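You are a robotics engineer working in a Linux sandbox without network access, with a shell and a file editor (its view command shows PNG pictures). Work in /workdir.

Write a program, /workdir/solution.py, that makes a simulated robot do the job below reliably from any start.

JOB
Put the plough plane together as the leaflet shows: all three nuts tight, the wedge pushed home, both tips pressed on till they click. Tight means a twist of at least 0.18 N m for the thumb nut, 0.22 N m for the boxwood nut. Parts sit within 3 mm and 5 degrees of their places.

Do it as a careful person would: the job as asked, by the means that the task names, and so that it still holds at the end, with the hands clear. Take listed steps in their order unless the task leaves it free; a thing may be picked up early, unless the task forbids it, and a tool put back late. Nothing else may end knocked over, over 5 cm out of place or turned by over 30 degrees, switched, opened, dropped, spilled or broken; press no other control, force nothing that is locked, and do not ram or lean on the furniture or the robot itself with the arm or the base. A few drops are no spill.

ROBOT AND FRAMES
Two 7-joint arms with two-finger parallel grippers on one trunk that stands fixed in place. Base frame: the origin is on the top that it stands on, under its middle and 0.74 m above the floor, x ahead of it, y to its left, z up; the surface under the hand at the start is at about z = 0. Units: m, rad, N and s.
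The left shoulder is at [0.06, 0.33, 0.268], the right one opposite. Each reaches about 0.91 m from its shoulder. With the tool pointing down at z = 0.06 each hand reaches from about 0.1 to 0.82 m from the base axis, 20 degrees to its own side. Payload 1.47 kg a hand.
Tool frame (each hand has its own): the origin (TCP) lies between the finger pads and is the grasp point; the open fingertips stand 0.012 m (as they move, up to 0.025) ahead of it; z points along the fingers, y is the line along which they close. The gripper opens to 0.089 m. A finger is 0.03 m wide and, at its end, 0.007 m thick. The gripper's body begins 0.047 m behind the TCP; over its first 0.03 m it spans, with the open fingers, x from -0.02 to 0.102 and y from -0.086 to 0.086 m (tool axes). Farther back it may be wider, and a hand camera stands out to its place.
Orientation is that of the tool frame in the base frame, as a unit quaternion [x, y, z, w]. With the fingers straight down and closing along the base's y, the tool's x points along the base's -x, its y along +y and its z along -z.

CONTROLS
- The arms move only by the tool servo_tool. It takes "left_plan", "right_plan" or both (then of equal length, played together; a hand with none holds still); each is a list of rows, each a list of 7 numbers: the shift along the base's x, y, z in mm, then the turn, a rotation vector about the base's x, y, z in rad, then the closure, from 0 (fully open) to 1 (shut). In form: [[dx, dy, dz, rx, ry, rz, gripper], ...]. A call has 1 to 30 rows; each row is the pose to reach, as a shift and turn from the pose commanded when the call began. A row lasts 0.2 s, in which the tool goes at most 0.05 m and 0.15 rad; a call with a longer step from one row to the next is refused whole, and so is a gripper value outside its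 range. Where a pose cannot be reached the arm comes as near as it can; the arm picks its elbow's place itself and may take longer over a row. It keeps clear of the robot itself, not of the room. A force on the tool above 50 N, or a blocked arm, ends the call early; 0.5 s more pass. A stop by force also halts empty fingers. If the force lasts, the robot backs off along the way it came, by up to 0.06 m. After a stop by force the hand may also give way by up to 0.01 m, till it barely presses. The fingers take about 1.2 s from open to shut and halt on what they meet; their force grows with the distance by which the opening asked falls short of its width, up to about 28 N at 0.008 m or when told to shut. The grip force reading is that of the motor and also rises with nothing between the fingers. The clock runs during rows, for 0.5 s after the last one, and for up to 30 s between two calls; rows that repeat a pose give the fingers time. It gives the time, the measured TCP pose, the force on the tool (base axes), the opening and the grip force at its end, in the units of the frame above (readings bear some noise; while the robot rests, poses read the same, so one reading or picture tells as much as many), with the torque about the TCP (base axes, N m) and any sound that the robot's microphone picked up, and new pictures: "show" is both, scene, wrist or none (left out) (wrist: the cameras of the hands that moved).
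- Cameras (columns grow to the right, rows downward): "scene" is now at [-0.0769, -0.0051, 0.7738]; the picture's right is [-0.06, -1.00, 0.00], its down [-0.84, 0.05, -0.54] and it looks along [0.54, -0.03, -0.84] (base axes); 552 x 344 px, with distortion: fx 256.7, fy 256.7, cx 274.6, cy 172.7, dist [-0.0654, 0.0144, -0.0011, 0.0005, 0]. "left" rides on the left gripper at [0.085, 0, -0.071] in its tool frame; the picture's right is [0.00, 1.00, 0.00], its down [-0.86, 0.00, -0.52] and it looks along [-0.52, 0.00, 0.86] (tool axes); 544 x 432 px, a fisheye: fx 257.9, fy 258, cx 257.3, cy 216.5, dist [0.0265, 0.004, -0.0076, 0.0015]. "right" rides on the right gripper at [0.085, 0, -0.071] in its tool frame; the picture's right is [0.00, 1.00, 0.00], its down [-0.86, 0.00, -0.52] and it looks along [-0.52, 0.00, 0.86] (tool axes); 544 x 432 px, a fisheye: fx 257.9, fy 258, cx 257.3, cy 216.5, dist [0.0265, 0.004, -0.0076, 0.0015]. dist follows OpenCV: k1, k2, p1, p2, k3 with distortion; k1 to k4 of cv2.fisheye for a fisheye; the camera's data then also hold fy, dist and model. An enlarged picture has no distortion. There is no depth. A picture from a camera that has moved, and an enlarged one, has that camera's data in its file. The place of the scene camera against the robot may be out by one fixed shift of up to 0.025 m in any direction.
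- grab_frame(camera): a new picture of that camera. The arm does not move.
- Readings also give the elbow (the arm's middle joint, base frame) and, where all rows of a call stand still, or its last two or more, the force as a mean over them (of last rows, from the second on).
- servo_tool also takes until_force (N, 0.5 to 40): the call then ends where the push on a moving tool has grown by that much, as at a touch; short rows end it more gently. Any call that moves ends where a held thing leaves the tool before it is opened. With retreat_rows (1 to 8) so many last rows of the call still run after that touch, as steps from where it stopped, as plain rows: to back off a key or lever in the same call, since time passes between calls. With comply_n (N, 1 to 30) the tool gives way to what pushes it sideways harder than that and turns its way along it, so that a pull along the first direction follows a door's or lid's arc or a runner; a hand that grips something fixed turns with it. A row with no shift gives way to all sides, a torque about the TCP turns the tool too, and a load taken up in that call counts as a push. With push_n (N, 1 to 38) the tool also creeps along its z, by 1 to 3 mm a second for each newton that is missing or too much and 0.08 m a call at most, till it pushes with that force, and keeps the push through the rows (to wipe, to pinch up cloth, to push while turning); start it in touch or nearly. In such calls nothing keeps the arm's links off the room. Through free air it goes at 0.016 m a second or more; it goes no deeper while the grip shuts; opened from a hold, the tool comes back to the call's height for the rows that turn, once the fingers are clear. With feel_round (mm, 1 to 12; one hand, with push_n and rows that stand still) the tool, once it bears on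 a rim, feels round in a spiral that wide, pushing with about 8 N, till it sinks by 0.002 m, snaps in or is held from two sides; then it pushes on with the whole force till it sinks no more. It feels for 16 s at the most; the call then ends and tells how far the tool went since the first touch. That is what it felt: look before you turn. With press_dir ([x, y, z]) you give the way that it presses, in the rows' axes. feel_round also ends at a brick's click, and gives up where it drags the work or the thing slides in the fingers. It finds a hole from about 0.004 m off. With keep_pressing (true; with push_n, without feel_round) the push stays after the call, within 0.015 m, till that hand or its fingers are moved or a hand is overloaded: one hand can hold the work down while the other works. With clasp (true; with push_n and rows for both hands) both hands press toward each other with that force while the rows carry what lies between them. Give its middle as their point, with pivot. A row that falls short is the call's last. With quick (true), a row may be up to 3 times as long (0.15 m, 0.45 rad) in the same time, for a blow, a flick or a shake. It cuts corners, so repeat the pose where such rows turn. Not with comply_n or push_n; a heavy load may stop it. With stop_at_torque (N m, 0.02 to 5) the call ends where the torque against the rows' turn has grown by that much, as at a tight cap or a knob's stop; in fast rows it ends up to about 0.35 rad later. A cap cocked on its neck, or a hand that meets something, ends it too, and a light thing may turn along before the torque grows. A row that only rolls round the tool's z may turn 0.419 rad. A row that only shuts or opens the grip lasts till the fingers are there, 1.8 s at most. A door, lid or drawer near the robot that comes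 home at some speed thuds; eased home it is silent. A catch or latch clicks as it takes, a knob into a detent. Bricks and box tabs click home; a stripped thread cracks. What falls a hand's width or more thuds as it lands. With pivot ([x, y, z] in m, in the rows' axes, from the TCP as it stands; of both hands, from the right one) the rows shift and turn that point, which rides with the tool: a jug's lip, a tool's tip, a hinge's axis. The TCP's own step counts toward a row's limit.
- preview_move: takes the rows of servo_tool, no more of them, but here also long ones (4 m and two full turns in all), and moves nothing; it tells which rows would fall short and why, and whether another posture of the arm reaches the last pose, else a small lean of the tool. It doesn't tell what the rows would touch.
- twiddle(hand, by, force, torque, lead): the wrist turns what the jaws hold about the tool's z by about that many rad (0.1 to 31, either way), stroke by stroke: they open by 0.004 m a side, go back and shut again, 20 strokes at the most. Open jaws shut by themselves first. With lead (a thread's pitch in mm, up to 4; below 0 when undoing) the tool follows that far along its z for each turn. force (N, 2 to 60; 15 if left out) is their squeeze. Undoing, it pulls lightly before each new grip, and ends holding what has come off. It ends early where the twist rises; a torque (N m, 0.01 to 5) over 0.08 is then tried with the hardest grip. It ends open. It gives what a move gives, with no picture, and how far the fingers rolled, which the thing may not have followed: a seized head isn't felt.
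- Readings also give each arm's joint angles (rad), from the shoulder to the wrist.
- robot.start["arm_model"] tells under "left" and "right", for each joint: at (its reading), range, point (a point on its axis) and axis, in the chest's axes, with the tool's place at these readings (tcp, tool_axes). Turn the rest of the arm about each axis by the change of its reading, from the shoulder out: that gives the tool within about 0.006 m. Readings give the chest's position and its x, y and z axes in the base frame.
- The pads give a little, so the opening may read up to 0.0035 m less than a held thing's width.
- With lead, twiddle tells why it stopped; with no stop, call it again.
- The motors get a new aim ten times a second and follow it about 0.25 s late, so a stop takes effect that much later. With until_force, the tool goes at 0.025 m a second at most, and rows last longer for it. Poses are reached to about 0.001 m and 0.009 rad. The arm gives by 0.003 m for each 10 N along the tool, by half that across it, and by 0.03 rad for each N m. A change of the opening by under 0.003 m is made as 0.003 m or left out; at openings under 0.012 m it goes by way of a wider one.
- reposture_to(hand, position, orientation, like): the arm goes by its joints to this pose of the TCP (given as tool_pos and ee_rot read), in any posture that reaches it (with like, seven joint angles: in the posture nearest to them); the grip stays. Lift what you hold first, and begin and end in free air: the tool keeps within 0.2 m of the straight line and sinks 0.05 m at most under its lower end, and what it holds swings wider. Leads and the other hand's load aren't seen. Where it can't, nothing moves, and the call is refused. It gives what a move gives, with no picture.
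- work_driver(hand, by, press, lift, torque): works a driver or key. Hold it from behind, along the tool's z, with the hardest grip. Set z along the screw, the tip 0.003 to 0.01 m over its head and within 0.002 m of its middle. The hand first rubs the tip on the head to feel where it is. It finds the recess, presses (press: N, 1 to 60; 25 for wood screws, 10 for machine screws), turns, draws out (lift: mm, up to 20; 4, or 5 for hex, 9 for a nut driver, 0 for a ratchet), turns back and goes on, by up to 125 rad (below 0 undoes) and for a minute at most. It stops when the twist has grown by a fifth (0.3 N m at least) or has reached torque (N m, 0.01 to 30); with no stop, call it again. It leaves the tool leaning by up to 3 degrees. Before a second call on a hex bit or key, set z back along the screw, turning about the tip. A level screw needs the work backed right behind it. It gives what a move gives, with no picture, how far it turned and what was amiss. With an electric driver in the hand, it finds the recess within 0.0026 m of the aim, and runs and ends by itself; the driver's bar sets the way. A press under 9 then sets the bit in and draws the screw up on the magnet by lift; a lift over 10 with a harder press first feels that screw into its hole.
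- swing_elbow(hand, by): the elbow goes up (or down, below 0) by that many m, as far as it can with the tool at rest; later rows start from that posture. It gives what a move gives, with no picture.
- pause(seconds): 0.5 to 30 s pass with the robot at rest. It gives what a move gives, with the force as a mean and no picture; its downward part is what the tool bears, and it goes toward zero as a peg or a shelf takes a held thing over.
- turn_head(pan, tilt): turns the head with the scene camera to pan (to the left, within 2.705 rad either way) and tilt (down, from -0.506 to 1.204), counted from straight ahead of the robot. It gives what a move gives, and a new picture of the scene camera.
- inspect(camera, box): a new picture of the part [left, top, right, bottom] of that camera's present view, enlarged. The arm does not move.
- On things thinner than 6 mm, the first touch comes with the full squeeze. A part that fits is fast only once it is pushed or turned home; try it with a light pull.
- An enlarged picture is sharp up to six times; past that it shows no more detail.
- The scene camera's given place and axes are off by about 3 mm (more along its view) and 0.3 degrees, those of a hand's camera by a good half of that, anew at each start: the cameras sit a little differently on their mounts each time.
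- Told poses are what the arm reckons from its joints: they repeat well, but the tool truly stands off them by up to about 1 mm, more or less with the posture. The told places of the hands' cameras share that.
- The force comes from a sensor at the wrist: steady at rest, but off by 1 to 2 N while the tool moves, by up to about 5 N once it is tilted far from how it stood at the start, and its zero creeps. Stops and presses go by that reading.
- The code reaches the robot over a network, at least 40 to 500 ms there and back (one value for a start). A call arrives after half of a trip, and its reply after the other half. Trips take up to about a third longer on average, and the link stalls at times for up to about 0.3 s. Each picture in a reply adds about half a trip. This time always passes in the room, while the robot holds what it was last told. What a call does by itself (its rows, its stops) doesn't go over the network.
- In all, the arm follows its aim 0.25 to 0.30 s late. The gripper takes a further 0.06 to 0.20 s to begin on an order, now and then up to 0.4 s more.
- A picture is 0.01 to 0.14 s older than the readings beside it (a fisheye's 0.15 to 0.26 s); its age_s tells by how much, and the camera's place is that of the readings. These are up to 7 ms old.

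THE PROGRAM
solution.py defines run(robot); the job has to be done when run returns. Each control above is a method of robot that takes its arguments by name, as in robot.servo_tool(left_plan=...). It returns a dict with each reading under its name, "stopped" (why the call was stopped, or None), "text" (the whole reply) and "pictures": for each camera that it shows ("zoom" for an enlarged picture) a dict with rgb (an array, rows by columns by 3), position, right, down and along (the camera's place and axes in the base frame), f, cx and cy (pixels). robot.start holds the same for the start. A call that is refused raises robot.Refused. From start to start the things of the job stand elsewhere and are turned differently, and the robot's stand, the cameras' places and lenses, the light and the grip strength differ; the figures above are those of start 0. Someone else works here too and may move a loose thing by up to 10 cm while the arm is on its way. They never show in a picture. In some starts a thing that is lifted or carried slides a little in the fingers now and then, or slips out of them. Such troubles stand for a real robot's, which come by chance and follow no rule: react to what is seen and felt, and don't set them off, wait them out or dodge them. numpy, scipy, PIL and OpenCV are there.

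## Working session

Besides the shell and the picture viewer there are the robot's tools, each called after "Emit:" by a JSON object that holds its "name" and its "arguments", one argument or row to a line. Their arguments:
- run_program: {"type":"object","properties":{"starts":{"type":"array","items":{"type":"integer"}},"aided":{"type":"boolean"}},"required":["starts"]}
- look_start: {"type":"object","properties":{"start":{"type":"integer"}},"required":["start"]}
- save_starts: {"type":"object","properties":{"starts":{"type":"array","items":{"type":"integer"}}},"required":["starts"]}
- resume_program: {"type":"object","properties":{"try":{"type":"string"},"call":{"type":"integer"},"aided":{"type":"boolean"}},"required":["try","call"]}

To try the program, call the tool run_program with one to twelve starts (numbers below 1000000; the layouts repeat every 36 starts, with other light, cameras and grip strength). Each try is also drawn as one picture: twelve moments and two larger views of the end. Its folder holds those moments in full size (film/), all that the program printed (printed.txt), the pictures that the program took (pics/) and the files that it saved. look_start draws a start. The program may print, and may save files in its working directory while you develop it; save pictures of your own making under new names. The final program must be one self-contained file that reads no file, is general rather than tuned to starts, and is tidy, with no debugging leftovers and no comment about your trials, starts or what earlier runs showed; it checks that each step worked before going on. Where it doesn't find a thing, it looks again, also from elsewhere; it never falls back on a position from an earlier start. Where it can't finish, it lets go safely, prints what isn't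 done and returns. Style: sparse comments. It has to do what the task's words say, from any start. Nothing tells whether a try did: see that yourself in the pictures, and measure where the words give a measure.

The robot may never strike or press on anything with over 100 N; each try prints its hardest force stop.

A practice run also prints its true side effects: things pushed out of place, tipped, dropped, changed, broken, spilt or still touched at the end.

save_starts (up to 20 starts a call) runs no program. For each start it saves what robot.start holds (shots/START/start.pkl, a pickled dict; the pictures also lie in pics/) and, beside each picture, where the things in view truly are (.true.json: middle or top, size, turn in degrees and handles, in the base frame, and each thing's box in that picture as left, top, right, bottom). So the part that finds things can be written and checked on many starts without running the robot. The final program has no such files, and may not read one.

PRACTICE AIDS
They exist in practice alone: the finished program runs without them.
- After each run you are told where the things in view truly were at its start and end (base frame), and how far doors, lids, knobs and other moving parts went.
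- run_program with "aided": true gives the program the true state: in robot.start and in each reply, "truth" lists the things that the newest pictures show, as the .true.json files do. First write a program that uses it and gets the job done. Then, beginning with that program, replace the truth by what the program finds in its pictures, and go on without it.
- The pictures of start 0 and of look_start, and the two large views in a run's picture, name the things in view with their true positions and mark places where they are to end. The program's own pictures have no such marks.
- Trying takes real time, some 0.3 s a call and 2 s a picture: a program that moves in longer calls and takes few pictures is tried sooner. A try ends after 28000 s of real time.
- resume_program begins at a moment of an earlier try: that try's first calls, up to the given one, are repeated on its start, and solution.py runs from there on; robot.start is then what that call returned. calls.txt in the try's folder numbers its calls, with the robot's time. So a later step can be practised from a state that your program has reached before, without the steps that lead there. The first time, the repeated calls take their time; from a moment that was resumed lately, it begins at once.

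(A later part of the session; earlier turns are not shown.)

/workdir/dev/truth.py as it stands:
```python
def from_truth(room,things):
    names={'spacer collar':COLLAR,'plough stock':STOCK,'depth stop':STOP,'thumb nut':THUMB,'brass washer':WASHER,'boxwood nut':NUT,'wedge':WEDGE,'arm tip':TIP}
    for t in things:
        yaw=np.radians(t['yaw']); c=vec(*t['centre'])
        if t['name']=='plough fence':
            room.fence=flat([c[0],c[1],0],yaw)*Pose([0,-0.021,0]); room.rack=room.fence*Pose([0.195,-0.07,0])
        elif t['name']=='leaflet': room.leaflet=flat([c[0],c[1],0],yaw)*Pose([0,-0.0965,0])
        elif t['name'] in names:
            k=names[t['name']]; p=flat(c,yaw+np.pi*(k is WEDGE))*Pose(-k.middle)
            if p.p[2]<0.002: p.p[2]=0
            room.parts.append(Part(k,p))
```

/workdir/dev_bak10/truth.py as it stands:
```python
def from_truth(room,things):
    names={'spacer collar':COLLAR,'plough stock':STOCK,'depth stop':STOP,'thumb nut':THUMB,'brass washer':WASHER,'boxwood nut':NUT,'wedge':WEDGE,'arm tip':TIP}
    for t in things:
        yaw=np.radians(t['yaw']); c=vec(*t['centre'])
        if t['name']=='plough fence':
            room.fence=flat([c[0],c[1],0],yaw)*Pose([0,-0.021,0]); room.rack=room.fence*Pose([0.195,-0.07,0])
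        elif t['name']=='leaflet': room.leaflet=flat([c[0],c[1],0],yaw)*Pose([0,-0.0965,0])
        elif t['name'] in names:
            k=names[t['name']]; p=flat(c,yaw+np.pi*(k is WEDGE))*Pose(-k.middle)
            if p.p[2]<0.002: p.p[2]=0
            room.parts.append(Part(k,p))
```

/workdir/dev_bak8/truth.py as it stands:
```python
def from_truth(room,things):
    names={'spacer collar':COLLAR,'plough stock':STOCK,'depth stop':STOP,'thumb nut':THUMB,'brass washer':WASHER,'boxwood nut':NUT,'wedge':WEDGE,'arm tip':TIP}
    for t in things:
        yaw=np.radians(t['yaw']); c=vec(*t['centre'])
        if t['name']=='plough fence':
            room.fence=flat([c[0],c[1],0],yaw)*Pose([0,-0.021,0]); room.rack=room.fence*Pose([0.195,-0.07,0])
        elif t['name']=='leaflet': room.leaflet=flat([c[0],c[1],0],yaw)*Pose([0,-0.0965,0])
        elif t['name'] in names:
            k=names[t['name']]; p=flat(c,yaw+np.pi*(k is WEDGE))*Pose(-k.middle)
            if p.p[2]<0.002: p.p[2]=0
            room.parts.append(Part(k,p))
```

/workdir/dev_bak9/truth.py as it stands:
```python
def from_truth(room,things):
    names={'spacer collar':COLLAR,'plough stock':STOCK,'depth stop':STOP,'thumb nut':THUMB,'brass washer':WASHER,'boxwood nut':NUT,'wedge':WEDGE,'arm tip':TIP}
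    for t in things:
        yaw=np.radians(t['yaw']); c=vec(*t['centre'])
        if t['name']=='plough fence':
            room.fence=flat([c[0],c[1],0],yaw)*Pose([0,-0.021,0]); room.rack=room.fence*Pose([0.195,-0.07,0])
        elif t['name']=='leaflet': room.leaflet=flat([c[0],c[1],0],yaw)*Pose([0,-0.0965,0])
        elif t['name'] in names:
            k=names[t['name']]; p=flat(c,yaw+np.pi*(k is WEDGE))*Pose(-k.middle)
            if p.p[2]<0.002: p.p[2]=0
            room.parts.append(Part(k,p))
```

```bash
cd /workdir && awk '$2>395 && $2<720' runs/056_start315/calls.txt | paste -sd' ' | fold -w 220; ls runs/056_start315/pics | tail -70 | paste -sd' '; grep -n "def .*\(screw\|tight\|stroke\|nut\)" solution.py
```

```text
152 396.6 s servo_tool 153 398.0 s servo_tool 154 398.1 s inspect 155 400.8 s servo_tool 156 402.6 s servo_tool 157 405.9 s servo_tool 158 406.0 s inspect 159 407.5 s servo_tool 160 409.4 s servo_tool 161 410.9 s servo_t
ool 162 411.9 s servo_tool 163 413.0 s servo_tool 164 413.1 s inspect 165 418.2 s servo_tool 166 418.3 s inspect 167 421.1 s servo_tool 168 422.4 s servo_tool 169 424.9 s servo_tool 170 425.1 s inspect 171 426.7 s servo_
tool 172 428.7 s servo_tool 173 430.2 s servo_tool 174 431.4 s servo_tool 175 432.5 s servo_tool 176 432.6 s inspect 177 435.7 s servo_tool 178 437.1 s servo_tool 179 437.3 s inspect 180 439.9 s servo_tool 181 441.1 s se
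rvo_tool 182 446.6 s servo_tool 183 448.5 s servo_tool 184 448.6 s inspect 185 449.9 s servo_tool 186 451.6 s servo_tool 187 454.0 s servo_tool 188 458.8 s servo_tool 189 463.2 s servo_tool 190 464.6 s servo_tool 191 465
.5 s servo_tool 192 466.8 s servo_tool 193 470.4 s servo_tool 194 475.5 s servo_tool 195 479.4 s servo_tool 196 483.9 s servo_tool 197 487.7 s servo_tool 198 492.4 s servo_tool 199 496.2 s servo_tool 200 500.9 s servo_to
ol 201 504.7 s servo_tool 202 510.6 s servo_tool 203 514.7 s servo_tool 204 519.9 s servo_tool 205 523.8 s servo_tool 206 525.9 s servo_tool 207 527.7 s servo_tool 208 529.0 s servo_tool 209 529.8 s servo_tool 210 533.0 
s servo_tool 211 534.1 s servo_tool 212 535.0 s servo_tool 213 535.0 s inspect 214 541.4 s servo_tool 215 541.6 s inspect 216 544.2 s servo_tool 217 545.5 s servo_tool 218 551.0 s servo_tool 219 552.0 s servo_tool 220 55
2.1 s inspect 221 553.6 s servo_tool 222 555.3 s servo_tool 223 556.6 s servo_tool 224 557.9 s servo_tool 225 567.7 s servo_tool 226 572.6 s servo_tool 227 576.9 s servo_tool 228 578.3 s servo_tool 229 579.2 s servo_tool
 230 580.5 s servo_tool 231 584.1 s servo_tool 232 589.0 s servo_tool 233 592.9 s servo_tool 234 598.3 s servo_tool 235 602.4 s servo_tool 236 607.0 s servo_tool 237 611.1 s servo_tool 238 616.2 s servo_tool 239 620.0 s 
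servo_tool 240 624.3 s servo_tool 241 628.4 s servo_tool 242 633.4 s servo_tool 243 637.3 s servo_tool 244 640.4 s servo_tool 245 643.1 s servo_tool 246 644.3 s servo_tool 247 645.2 s servo_tool 248 647.7 s servo_tool 24
9 649.0 s servo_tool 250 649.9 s servo_tool 251 650.0 s inspect 252 651.7 s servo_tool 253 652.9 s servo_tool 254 653.0 s inspect 255 659.2 s servo_tool 256 663.9 s servo_tool 257 664.8 s servo_tool 258 664.9 s inspect 2
59 670.2 s servo_tool 260 675.1 s servo_tool 261 676.2 s servo_tool 262 677.4 s servo_tool 263 678.9 s servo_tool 264 680.1 s servo_tool 265 681.6 s servo_tool 266 683.1 s servo_tool 267 684.3 s servo_tool 268 685.3 s se
rvo_tool 269 688.1 s servo_tool 270 689.3 s servo_tool 271 690.4 s servo_tool 272 690.5 s inspect 273 692.5 s servo_tool 274 693.5 s servo_tool 275 693.7 s inspect 276 699.6 s servo_tool 277 704.3 s servo_tool 278 705.2 
s servo_tool 279 705.3 s inspect 280 711.5 s servo_tool 281 716.4 s servo_tool 282 717.6 s servo_tool 283 718.9 s servo_tool
118_zoom.json 118_zoom.png 122_zoom.json 122_zoom.png 129_zoom.json 129_zoom.png 132_zoom.json 132_zoom.png 138_zoom.json 138_zoom.png 179_zoom.json 179_zoom.png 182_zoom.json 182_zoom.png 186_zoom.json 186_zoom.png 193_zoom.json 193_zoom.png 195_zoom.json 195_zoom.png 199_zoom.json 199_zoom.png 206_zoom.json 206_zoom.png 209_zoom.json 209_zoom.png 214_zoom.json 214_zoom.png 247_zoom.json 247_zoom.png 249_zoom.json 249_zoom.png 254_zoom.json 254_zoom.png 288_zoom.json 288_zoom.png 291_zoom.json 291_zoom.png 295_zoom.json 295_zoom.png 310_zoom.json 310_zoom.png 313_zoom.json 313_zoom.png 317_zoom.json 317_zoom.png 332_zoom.json 332_zoom.png 335_zoom.json 335_zoom.png 339_zoom.json 339_zoom.png 344_zoom.json 344_zoom.png 348_zoom.json 348_zoom.png 360_zoom.json 360_zoom.png 363_zoom.json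 363_zoom.png 368_zoom.json 368_zoom.png 378_zoom.json 378_zoom.png 380_zoom.json 380_zoom.png 384_zoom.json 384_zoom.png 391_zoom.json 391_zoom.png
1770:    def __init__(self, run, pitch, snug, least, tight):
2059:    def start_nut(self, seat):
2113:    def tighten(self, seat):
```

```bash
cd /workdir && grep -n "def gap" solution.py && sed -n "$(grep -n 'def gap' solution.py | cut -d: -f1),+45p" solution.py; awk '$2>715' runs/056_start315/calls.txt | paste -sd' ' | fold -w 220; ls runs/056_start315/pics/*.png | wc -l;  grep -c inspect runs/056_start315/calls.txt; ls runs/056_start315/pics/*.png | xargs -n1 basename | paste -sd' '; grep inspect runs/056_start315/calls.txt | cut -d' ' -f1 | paste -sd' '; cat mont.py
```

```text
95:    def gap(self, other):
1942:    def gap(self, seat):
281 716.4 s servo_tool 282 717.6 s servo_tool 283 718.9 s servo_tool 284 720.4 s servo_tool 285 721.6 s servo_tool 286 723.2 s servo_tool 287 724.8 s servo_tool 288 726.1 s servo_tool 289 727.0 s servo_tool 290 729.5 s s
ervo_tool 291 730.5 s servo_tool 292 731.4 s servo_tool 293 731.5 s inspect 294 733.1 s servo_tool 295 734.2 s servo_tool 296 734.3 s inspect 297 740.6 s servo_tool 298 745.2 s servo_tool 299 746.1 s servo_tool 300 746.2
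 s inspect 301 752.7 s servo_tool 302 755.3 s servo_tool 303 756.4 s servo_tool 304 756.5 s inspect 305 759.1 s servo_tool 306 760.3 s servo_tool 307 763.7 s servo_tool 308 763.8 s inspect 309 765.4 s servo_tool 310 770.
1 s servo_tool 311 772.5 s servo_tool 312 773.6 s servo_tool 313 774.5 s servo_tool 314 775.6 s servo_tool 315 776.8 s servo_tool 316 778.1 s servo_tool 317 780.5 s servo_tool 318 781.6 s servo_tool 319 783.5 s servo_too
l 320 783.5 s inspect 321 788.1 s servo_tool 322 789.4 s servo_tool 323 789.5 s inspect 324 792.1 s servo_tool 325 793.4 s servo_tool 326 796.5 s servo_tool 327 796.5 s inspect 328 797.8 s servo_tool 329 799.9 s servo_to
ol 330 800.7 s servo_tool 331 801.6 s servo_tool 332 803.7 s servo_tool 333 805.7 s servo_tool 334 806.5 s servo_tool 335 807.8 s servo_tool 336 808.7 s servo_tool 337 808.8 s inspect 338 812.6 s servo_tool 339 812.7 s i
nspect 340 815.2 s servo_tool 341 816.5 s servo_tool 342 818.7 s servo_tool 343 818.8 s inspect 344 820.1 s servo_tool 345 822.1 s servo_tool 346 824.0 s servo_tool 347 824.8 s servo_tool 348 825.9 s servo_tool 349 826.8
 s servo_tool 350 826.8 s inspect 351 831.1 s servo_tool
80
77
000_left.png 000_right.png 000_scene.png 001_zoom.png 002_zoom.png 003_zoom.png 010_zoom.png 011_zoom.png 012_zoom.png 013_zoom.png 014_zoom.png 015_zoom.png 016_zoom.png 017_zoom.png 018_zoom.png 020_zoom.png 024_zoom.png 029_zoom.png 030_zoom.png 037_zoom.png 040_zoom.png 041_zoom.png 045_zoom.png 050_zoom.png 057_zoom.png 061_zoom.png 062_zoom.png 066_zoom.png 068_zoom.png 069_zoom.png 070_zoom.png 071_zoom.png 074_zoom.png 082_zoom.png 083_zoom.png 084_zoom.png 085_zoom.png 088_zoom.png 095_zoom.png 101_zoom.png 104_zoom.png 111_zoom.png 112_zoom.png 113_zoom.png 114_zoom.png 118_zoom.png 122_zoom.png 129_zoom.png 132_zoom.png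 138_zoom.png 179_zoom.png 182_zoom.png 186_zoom.png 193_zoom.png 195_zoom.png 199_zoom.png 206_zoom.png 209_zoom.png 214_zoom.png 247_zoom.png 249_zoom.png 254_zoom.png 288_zoom.png 291_zoom.png 295_zoom.png 310_zoom.png 313_zoom.png 317_zoom.png 332_zoom.png 335_zoom.png 339_zoom.png 344_zoom.png 348_zoom.png 360_zoom.png 363_zoom.png 368_zoom.png 378_zoom.png 380_zoom.png 384_zoom.png 391_zoom.png
1 2 3 8 9 10 11 12 13 14 15 16 17 20 24 25 31 33 34 37 41 47 50 51 54 56 57 58 59 61 67 68 69 70 72 77 83 85 91 92 93 94 97 101 107 110 115 151 154 158 164 166 170 176 179 184 213 215 220 251 254 258 272 275 279 293 296 300 304 308 320 323 327 337 339 343 350
import sys
from PIL import Image
def mont(files,out,cols=3,size=None):
    ims=[Image.open(f).convert('RGB') if isinstance(f,str) else Image.fromarray(f) for f in files]
    if size: ims=[i.resize((size,int(size*i.height/i.width)),Image.LANCZOS) for i in ims]
    w=max(i.width for i in ims);h=max(i.height for i in ims)
    rows=(len(ims)+cols-1)//cols
    M=Image.new('RGB',(w*cols,h*rows))
    for k,i in enumerate(ims): M.paste(i,((k%cols)*w,(k//cols)*h))
    M.save(out)
if __name__=='__main__':
    mont(sys.argv[4:],sys.argv[1],int(sys.argv[2]),int(sys.argv[3]) or None)sed: -e expression #1, char 3: unknown command: '
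'
```

```bash
cd /workdir && sed -n 1895,1975p solution.py; cd runs/056_start315/pics; python3 ../../../mont.py /workdir/pics/m315.png 4 400 247_zoom.png 249_zoom.png 254_zoom.png 288_zoom.png 291_zoom.png 295_zoom.png 310_zoom.png 313_zoom.png 317_zoom.png 332_zoom.png 335_zoom.png 339_zoom.png
```

```text
            seat.place = pose * base.inv() * seat.pose
        if seat.kind is THUMB:
            pose, support = fit([view], STUD, seat.place, 0.0015, others=others)
            seat.place = pose if support > 0.55 else seat.place

    def measure_hold(self, view):
        """Update how the part sits in the fingers."""
        part, tool = self.carried, self.rig.pose(self.hand)
        kind, spin, margin = part.kind, 0 if part.kind.round else 0.05, 0.2 if part.kind is TIP else 0.04
        expected, pose, support = tool * self.grasp.tool.inv(), None, 0.0
        for slid in (0, 0.003, 0.006, -0.003):
            found, merit = fit([view], kind.shape, expected.shifted(-UP * slid), 0.008 if kind is WEDGE else 0.004, spin,
                               rise=0.002 * (kind is not TIP))
            if pose is None or merit > support + margin:
                pose, support = found, merit
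        free, better = fit([view], kind.shape, pose, 0.003, spin / 5, rise=0.003, rock=(0.002, 0.08) if kind is WEDGE else 0.06,
                           axes=rot(UP * heading(tool.m[:, 0])))
        if better > support + margin + 0.06 or kind is WEDGE:
            pose, support = free, better
        if support < 0.35:
            raise Awkward(f"the {kind.name} has shifted in the fingers")
        rise, ray = (pose.p - expected.p)[2], pose(kind.middle) - view.pose.p
        if kind.round and -0.002 < rise < 0.003:
            # So small a change of height is more likely the camera's error, which the seat's picture shares.
            pose = pose.shifted(-ray * rise / ray[2])
        part.pose, self.grasp.tool = pose, pose.inv() * tool

    def bring(self, seat):
        """Carry the part in front of its seat, and return the tool's pose for the seat as the camera finds it."""
        rig, room, h, part = self.rig, self.room, self.hand, self.carried
        way = room.fence.m @ seat.way
        options = self.seatings(self.grasp, seat)
        choice = self.go(h, [(x.shifted(way * (seat.depth + 0.024)), [x.turned(-UP * a) for a in np.linspace(0, sweep, 4)])
                             for _, x, sweep in options])
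        seat.sweep = options[choice][2]
        part.pose = rig.pose(h) * self.grasp.tool.inv()
        if seat is self.seats[0]:
            pose, support = fit([rig.zoom(h, room.fence.p, 0.3)], FENCE, room.fence, 0.008, 0.02, others=room.shapes(FENCE))
            room.fence = pose if support > 0.5 else room.fence
        seat.place = self.expected(seat)
        entry = seat.place.p + way * seat.depth
        view = rig.zoom(h, (entry + part.middle) / 2, min(0.24, 2 * part.kind.radius + 0.055))
        self.measure_hold(view)
        if seat is not self.stock:
            self.locate(seat, view)
        return (flat(seat.place.p, part.pose.yaw) if part.kind.round else seat.place) * self.grasp.tool

    def gap(self, seat):
        """How far the part stands out from its seat."""
        rig, h, part = self.rig, self.hand, seat.part
        facing = heading(rig.pose(h).m[:, 0])
        for turn in (None, 0, 0.9, -0.9):
            if turn is not None:
                spot = (part.middle + (seat.kind is WEDGE) * 0.037 * part.pose.m[:, 0]) * [1, 1, 0] + UP * (ARM_TOP + 0.04)
                legs = rig.plan(h, Pose(spot, pointing(facing + turn)))
                if not legs:
                    continue
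                rig.travel(h, Pose(spot, pointing(facing + turn)), legs=legs)
                rig.grip(h, 0.04)
            pose, support = self.sight(seat)
            if support > 0.42:
                part.pose = pose
                return (pose.p - seat.place.p) @ (self.room.fence.m @ seat.way)
        seat.part = None
        self.lose(part, "is not on its seat")

    def sight(self, seat):
        """The part's pose on its way in, by a picture from where the hand is, and the support for it."""
        rig, kind, part = self.rig, seat.kind, seat.part
        way = self.room.fence.m @ seat.way
        view = rig.zoom(self.hand, seat.place(kind.middle) + way * 0.012, min(0.26, 2 * kind.radius + 0.06))
        if kind is not TIP:
            self.locate(seat, view)
        across = unit(np.cross(UP, way if kind is WEDGE else seat.place.p - view.pose.p))
        best = None, 0.0
        expected = (part.pose.p - seat.place.p) @ way
        for out in sorted(np.arange(0, seat.depth + 0.004, 0.004), key=lambda d: abs(d - expected)):
            best = max(best, fit([view], kind.shape, seat.place.shifted(way * out), 0.003, 0 if kind.round else 0.03,
                                 others=self.room.shapes(part), axes=np.c_[way, across, np.cross(way, across)]), key=lambda pair: pair[1])
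            if best[1] > 0.58:
                break
```

View /workdir/pics/m315.png

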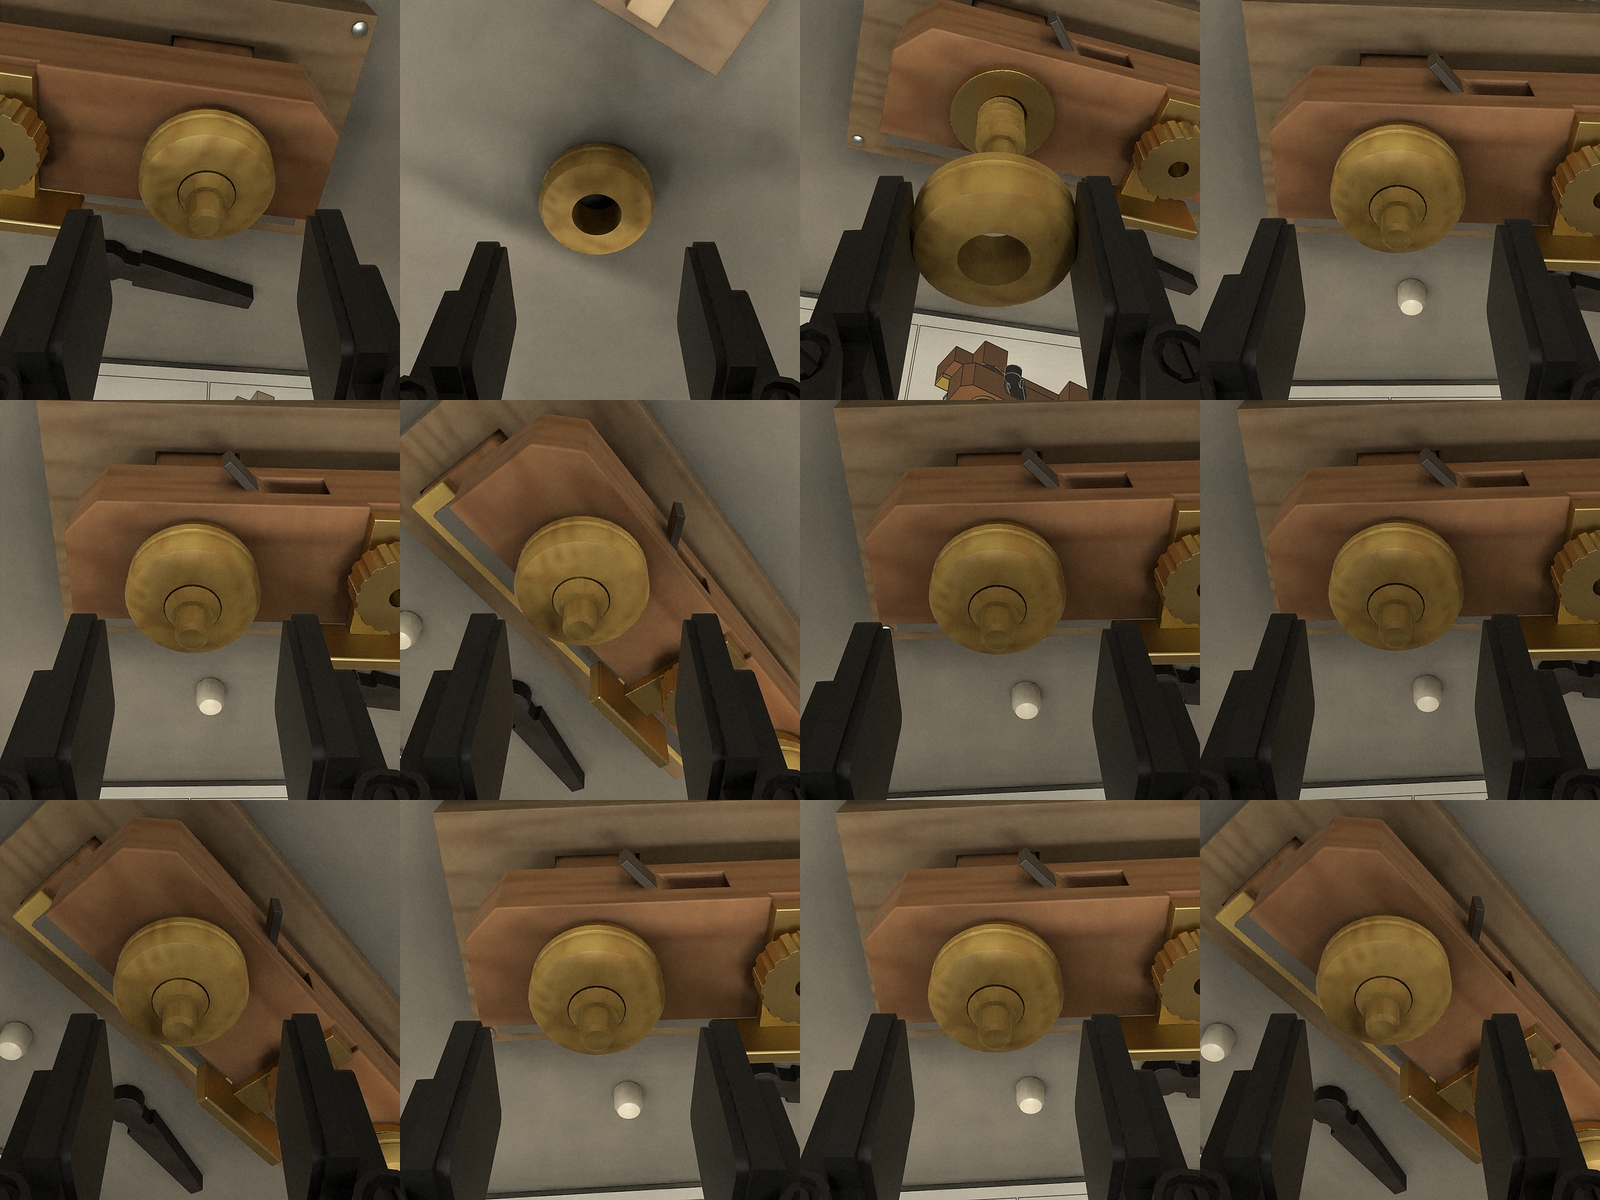

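```bash
cd /workdir && sed -n 1765,1897p solution.py; sed -n 1975,1990p solution.py; cat dev/lib.py; cat runs/056_start315/pics/288_zoom.json
```

```text
class Thread:
    """How far a nut runs, its pitch, and the twists at which it is snug, just tight enough and well tight."""

    def __init__(self, run, pitch, snug, least, tight):
        self.run, self.pitch, self.snug, self.least, self.tight = run, pitch, snug, least, tight


THREADS = {THUMB: Thread(0.0062, 0.001, 0.08, 0.19, 0.25), NUT: Thread(0.0102, 0.0018, 0.1, 0.24, 0.3)}
SWEEPS = np.radians([300, 240, 210, 180, 120])
NUDGES = vec([0, 0], [1, 0], [-1, 0], [0, 1], [0, -1], [2, 0], [-2, 0], [3, 0], [-3, 0])
WEDGE_YAW = np.radians(-49.6)


class Job(Carrier):
    def __init__(self, robot):
        super().__init__(robot)
        slide, screw = (self.slide_on, self.tamp), (self.start_nut, self.tighten)

        def on_arms(kind, z, steps):
            return [Seat(kind, [x, 0, z], ARM_TOP - z, *steps) for x in (-ARM_X, ARM_X)]

        self.stock = Seat(STOCK, [0, -0.002, STOCK_SEAT], ARM_TOP - STOCK_SEAT, *slide)
        self.seats = [*on_arms(COLLAR, COLLAR_SEAT, slide), self.stock,
                      Seat(STOP, [0, -0.004, STOCK_TOP - 0.003], 0.013, *slide),
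                      Seat(THUMB, [0, -0.004, STOCK_TOP + 0.0027], 0.0073, *screw),
                      *on_arms(WASHER, STOCK_TOP, slide), *on_arms(NUT, STOCK_TOP + 0.004, screw),
                      Seat(WEDGE, [0.0259, -0.0221, STOCK_SEAT + 0.0095], 0.057, self.enter_wedge, self.drive_wedge, WEDGE_YAW, level(WEDGE_YAW)),
                      *on_arms(TIP, TIP_SEAT, (self.set_tip, self.press_tip))]

    # ------------------------------------------------------------ choosing

    def seatings(self, grasp, seat):
        """The tool's poses with the part on its seat, best first: each with its cost and the turn that a nut gets from there."""
        fence, h = self.room.fence, grasp.hand
        poses = [fence * seat.pose * flat([0, 0, 0], yaw) * grasp.tool for yaw in (ROUND if seat.kind.round else [0])]
        costs = rate(self.rig, h, [x.shifted(fence.m @ seat.way * 0.014) for x in poses], grasp.width + SLACK)
        out = [(cost, x, 0.0) for cost, x in zip(costs, poses)]
        if seat.kind in THREADS:
            bearing = heading(poses[0].p - self.rig.arms[h].shoulder)
            out = []
            for (i, x), sweep in ((a, b) for a in enumerate(poses) for b in SWEEPS):
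                ends = heading(x.m[:, 0]) - vec(0, sweep)
                clear_of_shoe = seat.kind is not THUMB or np.abs(np.cos(ends - fence.yaw)).max() < 0.53
                if clear_of_shoe and abs(wrap(ends.mean() - bearing)) + sweep / 2 < 2.9:
                    out.append((costs[i - int(sweep / 2 / ROUND[1])] + 0.1 * (SWEEPS[0] - sweep), x, sweep))
        return sorted((option for option in out if option[0] < np.inf), key=lambda option: option[0])

    def direct_grasps(self, part, seat):
        """Grasps from which the part can go straight to its seat, with their costs."""
        stances = STANCES[:1] if seat.kind in THREADS else [s for s in STANCES if abs(s[0]) <= 0.3]
        out, known = [], {}
        for cost, g in [] if part.fallen else grasps(self.rig, part, part.kind.grips, stances)[:40]:
            key = g.hand, g.stance
            if key not in known:
                known[key] = min([option[0] for option in self.seatings(g, seat)], default=np.inf)
            out.append((cost + known[key] + 0.15 * (g.hand != self.hand), g))
        return [pair for pair in sorted(out, key=lambda pair: pair[0]) if pair[0] < 2.5]

    def shuffled(self, options, seat):
        """The grasps in the order of their costs, less strictly so after each failure."""
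        return [g for _, g in sorted(options, key=lambda pair: pair[0] + 0.3 * seat.tries * self.chance.random())]

    def shelve(self, kind):
        """Put the carried part where it can well be taken for its seat."""
        seat = next(s for s in self.seats if s.kind is kind and s.part is None)

        def worth(part):
            return min([cost for cost, _ in (pinches(self.rig, part) if part.fallen else self.direct_grasps(part, seat))], default=9)

        try:
            self.put_down(worth)
        except Awkward:
            if self.rig.pose(self.hand)(self.grasp.tool.inv().p)[2] < 0.02:
                self.abandon()
            raise

    def any_grasps(self, part):
        """Grasps that do for moving a part that lies awkwardly, or in the way, to a better spot."""
        return pinches(self.rig, part) if part.fallen else grasps(self.rig, part, part.kind.grips + part.kind.rough, STANCES)

    def move_aside(self, part, seat):
        self.take(part, lambda: self.shuffled(self.any_grasps(part), seat))
        self.shelve(part.kind)

    def pick(self, seat):
        """Get a part for this seat into a hand, or at least nearer to that."""
        room, kind = self.room, seat.kind
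        if not any(p.kind is kind and not p.fitted for p in room.parts):
            self.search(kind=kind)
        loose = [p for p in room.parts if not p.fitted]
        part = min((p for p in loose if p.kind is kind), key=lambda p: norm(p.pose.p - room.fence.p), default=None)
        covers = room.covers()
        if part is None and covers:
            place = covers[0].middle * [1, 1, 0]
            self.move_aside(covers[0], seat)
            return self.search(place, kind)
        if part is None:
            raise Hopeless(f"no {kind.name} is to be seen")
        apart = {p: p.distance(part.corners).min() for p in loose if p is not part}
        neighbours = sorted((p for p in apart if apart[p] < 0.04), key=apart.get)
        leaning = [p for p in neighbours if apart[p] < 0.006 and (p in covers or p.pose.tilt > 0.06) and self.any_grasps(p)]
        direct = self.direct_grasps(part, seat)
        if direct and part.pose.tilt < 0.06 and not leaning:
            return self.take(part, lambda: self.shuffled(self.direct_grasps(part, seat), seat))
        movable = next((p for p in [*leaning, part, *neighbours] if self.any_grasps(p)), None)
        if movable is None:
            self.lose(part, "lies where no hand can get at it")
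        self.move_aside(movable, seat)

    # ------------------------------------------------------------ measuring at the seat

    def expected(self, seat):
        return (self.stock.part.pose * self.stock.pose.inv() if seat.on_stock else self.room.fence) * seat.pose

    def locate(self, seat, view):
        """Update where the seat is, from the edges of what the part goes on."""
        room, post = self.room, Pose(seat.pose.p * [1, 1, 0])
        if seat.on_stock:
            shape, base, spin, others = STOCK.shape, self.stock.pose, 0.012, room.shapes(self.stock.part)
        elif seat.kind is STOCK:
            shape, base, spin, others = FENCE, Pose(), 0.012, room.shapes(FENCE)
        elif seat.kind is COLLAR:
            shape, base, spin, others = BARE_POST, post, 0, room.shapes(FENCE)
        else:
            shape, base, spin, others = POST_IN_STOCK, post, 0, room.shapes(FENCE, self.stock.part)
        guess = seat.place * seat.pose.inv() * base
        pose, support = fit([view], shape, guess, 0.0035, spin, others=others)
        if support > 0.35:
            seat.place = pose * base.inv() * seat.pose
        if seat.kind is THUMB:
            pose, support = fit([view], STUD, seat.place, 0.0015, others=others)
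                break
        return best

    # ------------------------------------------------------------ putting it on

    def nudge(self, seat, index, size):
        """One of a round of small offsets across the way in, first along the direction that the camera judges worst."""
        way = self.room.fence.m @ seat.way
        first = UP if seat.kind is WEDGE else level(heading(self.rig.pose(self.hand).m[:, 0]))
        return size * NUDGES[index % len(NUDGES)] @ [-first, np.cross(way, first)]

    def feel_in(self, seat, goal, inside, force, size):
        """Get the part started by light touches; returns the goal as corrected by them."""
        rig, h, way = self.rig, self.hand, self.room.fence.m @ seat.way
        rim = -np.inf
        for index in range(len(NUDGES)):
import sys,pickle,time,glob,json; sys.path.insert(0,'/workdir')
for f in PIECES if 'PIECES' in globals() else ('a_geom','b_arm','d_shape','e_parts'): exec(compile(''.join(l if '#DBG' not in l or f=='f_find' else '\n' for l in open(f'/workdir/dev/{f}.py')),f'/workdir/dev/{f}.py','exec'))
from mont import mont
np.set_printoptions(precision=2,suppress=True,linewidth=200)
def draw(v,items,scale=1):
    im=v.rgb.copy() if scale==1 else cv2.resize(v.rgb,None,fx=scale,fy=scale,interpolation=cv2.INTER_CUBIC)
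    for sh,po,*rest in items:
        o=Outline(v,sh,po,0.001,*rest)
        if len(o.uv)==0: continue
        for p,s in zip(o.uv,o.support()): cv2.circle(im,tuple(np.int32(((p+.5)*scale-.5)*16)),14,(0,255,0) if s else (255,0,0),-1,cv2.LINE_AA,4)
    return im
def start(s): return pickle.load(open(f'/workdir/shots/{s}/start.pkl','rb'))
def tool(st,h): return Pose(st[h+'_tool_pos'],Rotation.from_quat(st[h+'_ee_rot']).as_matrix())
def loadv(f,err=True):
    d=pickle.load(open(f,'rb')); d['rgb']=cv2.imdecode(d['rgb'],1); v=View(d); K={k.name:k for k in (COLLAR,STOCK,STOP,THUMB,WASHER,NUT,WEDGE,TIP)}
    if 'tool' in d:
        t=Pose(*d['tool'][:2]); t=t.shifted(v.pose.p-t(CAMERA.p)); v.tool=t
        if err: v.pose=v.pose.shifted(t.m@d['lens_error'])
        v.blockers=[(hand_shape(d['tool'][2]),t)]; v.width=d['tool'][2]
    v.parts=[(K[n],Pose(p,m),held,fitted) for n,p,m,held,fitted in d['parts']]; v.room=[None if x is None else Pose(*x) for x in d['room']]
    return v
def note(*a): pass
{"position": [0.4363, 0.0513, 0.2219], "right": [0.9993, 0.0375, 0.0003], "down": [0.0321, -0.8567, 0.5147], "along": [0.0195, -0.5143, -0.8574], "f": 712.2, "cx": 274.4, "cy": 215.0, "age_s": 0.19}
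```

```bash
cd /workdir && grep -n "^class \|^def \|^[A-Z_]* = " solution.py | head -150; wc -l dev/*.py; cat build.py
```

```text
10:HANDS = ("left", "right")
11:UP = np.array([0.0, 0.0, 1.0])
12:MM = 0.001
13:ROUND = np.arange(24) * np.pi / 12
16:class Failed(Exception):
20:class Missing(Failed):
28:class Awkward(Failed):
32:class Hopeless(Failed):
38:def vec(*values):
42:def norm(v):
46:def unit(v):
51:def rot(v):
55:def rotvec(m):
59:def wrap(a):
63:def heading(v):
67:def level(a):
71:class Pose:
107:def stacked(poses):
111:def flat(p, yaw=0.0):
115:def pointing(yaw, lean=0.0):
120:def grid(xs, ys, zs):
126:OPEN = 0.089
127:CAMERA = Pose([0.08504, 0, -0.07027], [[0, -0.8559, -0.5172], [1, 0, 0], [0, -0.5172, 0.8559]])
130:def finger_reach(width):
137:def hand_balls(width):
153:class Arm:
236:def box_distance(points, pose, low, high):
242:def rod_distance(points, a, b, radius):
248:def drum_distance(points, centre, radius, height):
256:class Shape:
331:def hidden(eye, points, faces, slack=0.0004):
343:class View:
389:class Outline:
445:def settle(outlines, jacobians, prior, start, widest):
459:def best_of(fits):
463:def borrowed(views, shape, pose, others):
481:def fit(views, shape, pose, reach=0.004, spin=0.0, rise=0.0, rock=0.0, others=(), axes=None, whole=0.0):
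517:WALL = 0.456
518:ARM_FOOT = vec(0.06, 0.33, 0)
519:LEAFLET_LEAN = np.radians(30)
520:ARM_X = 0.060
521:ARM_TOP = 0.113
522:COLLAR_SEAT = 0.038
523:STOCK_SEAT = COLLAR_SEAT + 0.012
524:STOCK_TOP = STOCK_SEAT + 0.030
525:TIP_SEAT = 0.105
526:FENCE_BOXES = [([-.123, -.037, -.02], [.123, .077, .018]), ([-.1, .014, 0], [.1, .059, .030]),
528:RACK_BOXES = [([-.03, -.03, -.02], [.14, .03, .007]), ([.105, -.026, -.02], [.115, .026, .017])]
529:LEDGES = (0.008, 0.0193, 0.029, STOCK_TOP)
530:PEGS = [Pose([x, 0, 0.017]) for x in (0, 0.055)]
531:POST = [(7.95, 38), (7.95, 79.5), (7.6, 80), (7.6, 100), (7.95, 101.1), (5.95, 105.1), (4.45, 105.1), (4.45, 113), (0, 113)]
534:def fence_shape():
542:def rack_shape():
549:def leaflet_shape():
557:def stock_shape():
567:def wedge_shape():
572:def hand_shape(width):
580:def fingertip_shape(width):
590:def ring(profile, faint=()):
594:class Kind:
671:def round_pinches(height, width, length):
675:DIRECTIONS = np.array([np.sqrt(1 - z * z) * level(2.4 * i) + z * UP for i, z in enumerate(np.linspace(-0.999, 0.999, 1000))])
677:QUARTER = np.pi / 2
678:COLLAR = Kind("spacer collar", "red", ring([(8.3, 0), (18.6, 0), (18.6, 11.3), (18.0, 12), (8.3, 12)]),
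680:STOCK = Kind("stock", "red", stock_shape(), [(0, 0, 0, 44, 19), (0, 0, np.pi, 44, 19)],
684:STOP = Kind("depth stop", "brass", Shape().box(-6.8, 6.8, -17.7, 26, 0, 5.7).box(-21.7, 21.7, 26, 30.6, 0, 18).bore(0, 0, 5.7, 3.75).done(),
691:THUMB = Kind("thumb nut", "brass", ring([(3.3, 0), (7, 0), (7, 5), (12.95, 5), (12.95, 15), (3.3, 15)]),
693:WASHER = Kind("brass washer", "brass", ring([(8.5, 0), (17.85, 0), (17.85, 4), (8.5, 4)]),
695:NUT = Kind("boxwood nut", "yellow", ring([(8.26, 0), (19.6, 0), (19.6, 2.5), (18.8, 4), (19.8, 10), (18.5, 14), (12, 16), (8.26, 16)], (4, 6)),
697:WEDGE = Kind("wedge", "dark", wedge_shape(), [(28, 0, np.pi, 20.6, 1.5), (28, 0, 0, 20.6, 1.5)], [((x, 0, 5.5), Z, 11) for x in (10, 37, -25)],
701:TIP = Kind("arm tip", "white", ring([(0, 8), (4.75, 8), (4.75, 0), (7, 0), (7.85, .85), (7.85, 11.05), (6.1, 15.15), (0, 18)], (1, 4, 5)),
704:BARE_POST = Shape().lathe(POST, faint=(2, 3)).done()
705:POST_IN_STOCK = Shape().lathe(POST[2:], faint=(0, 1)).bore(0, 0, 80, 8.4).done()
706:STUD = Shape().lathe([(3, 0), (3, 6.5), (2.2, 7.3), (0, 7.3)], n=16).done()
707:MAST = Shape().lathe([(53, 0), (53, 46), (0, 46)], n=12).box(-125, 75, -26, 26, 81, 104).done()
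710:class Part:
732:class Room:
783:GIVE = 0.00035
784:SWERVES = grid([0, -0.015, 0.015], [0, -0.015, 0.015], [0, -0.13, 0.13])
787:class Rig:
1068:def opposite(h):
1072:def steps(a, b, step=0.045, turn=0.135):
1078:def hastened(start, poses):
1087:def thinned(poses):
1097:class Chart:
1230:def turns(count, middle=(0, 0, 0)):
1234:def fixture(chart, shape, rests, spots, things=(), rise=0.0):
1241:def lies(kind, cell, fallen):
1247:def propped(kind):
1257:def askew(kind):
1263:def candidates(chart, room, kind, count, rests, ledge=0.0):
1290:def detect(views, middle, half, wanted, room, balls=()):
1328:STANCES = [(lean, 0) for lean in (0, .15, .3, .5, .7, .9, 1.1, -.25, -.5)] + [(0, edge) for edge in (.006, -.006, .011, -.011)]
1329:LEANS = (0, .3, .6, .9, 1.1, 1.25, -.3, -.5)
1330:TILTS = [pointing(0, lean) for lean in LEANS] + [rot(side * X) @ pointing(0) for side in (.5, -.5, .75, -.75, .95, -.95)]
1333:class Grasp:
1343:def from_above(grip, floor, yaw, lean, edge):
1351:def way_out(m):
1356:def backed(pose, by=0.045):
1360:def rate(rig, h, poses, width, skip=None):
1378:def blind(room, part, poses):
1385:def reach_costs(rig, h, part, tools, width, skip=None):
1391:def grasps(rig, part, grips, stances):
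1404:def underside(tool, width):
1410:def righting(kind, tool, width):
1419:def pinches(rig, part):
1444:class Hands:
1526:NEEDED = {STOCK: 1, COLLAR: 2, NUT: 2, WASHER: 2, STOP: 1, THUMB: 1, WEDGE: 1, TIP: 2}
1529:class Eyes(Hands):
1660:class Carrier(Eyes):
1756:class Seat:
1767:class Thread:
1774:THREADS = {THUMB: Thread(0.0062, 0.001, 0.08, 0.19, 0.25), NUT: Thread(0.0102, 0.0018, 0.1, 0.24, 0.3)}
1775:SWEEPS = np.radians([300, 240, 210, 180, 120])
1776:NUDGES = vec([0, 0], [1, 0], [-1, 0], [0, 1], [0, -1], [2, 0], [-2, 0], [3, 0], [-3, 0])
1777:WEDGE_YAW = np.radians(-49.6)
1780:class Job(Carrier):
2284:def run(robot):
   121 dev/a_geom.py
   130 dev/b_arm.py
    38 dev/base0.py
   365 dev/c_rig.py
   263 dev/d_shape.py
    11 dev/data.py
    80 dev/dbg.py
   217 dev/e_parts.py
     9 dev/ed.py
   233 dev/f_find.py
    46 dev/fuzz.py
   117 dev/g_plan.py
   111 dev/geo_fit.py
    17 dev/geo_fit3.py
   120 dev/geo_lib.py
   877 dev/h_job.py
    49 dev/kin0.py
    22 dev/lib.py
    96 dev/mock.py
    25 dev/mock_patch.py
     5 dev/mock_patch_clean.py
     3 dev/old_consts.py
    25 dev/old_photo_run.py
    23 dev/reg.py
    11 dev/truth.py
  3014 total
"""python3 build.py [final] [resume=path] [stop=i]"""
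import sys,os,re
a=dict(x.split('=') if '=' in x else (x,1) for x in sys.argv[1:])
P=[p for p in('a_geom','b_arm','d_shape','e_parts','c_rig','f_find','g_plan','h_job') if os.path.exists(f'dev/{p}.py')]
src=''.join(open(f'dev/{p}.py').read() for p in P)
if 'final' in a:
    src=''.join(l for l in src.splitlines(True) if '#DBG' not in l)
else:
    src+=f"\nRESUME={os.path.abspath(a['resume']) if 'resume' in a else None!r}\nSTOP_AT={a.get('stop')}\nONLY=[{a.get('only','')}]\n"+open('dev/dbg.py').read()+open('dev/truth.py').read()
    if 'resume' in a:
        import pickle; print('resume at call',pickle.load(open(a['resume'],'rb'))['n'])
    if 'extra' in a: src+=open(a['extra']).read()
compile(src,'solution.py','exec'); open('solution.py','w').write(src)
```

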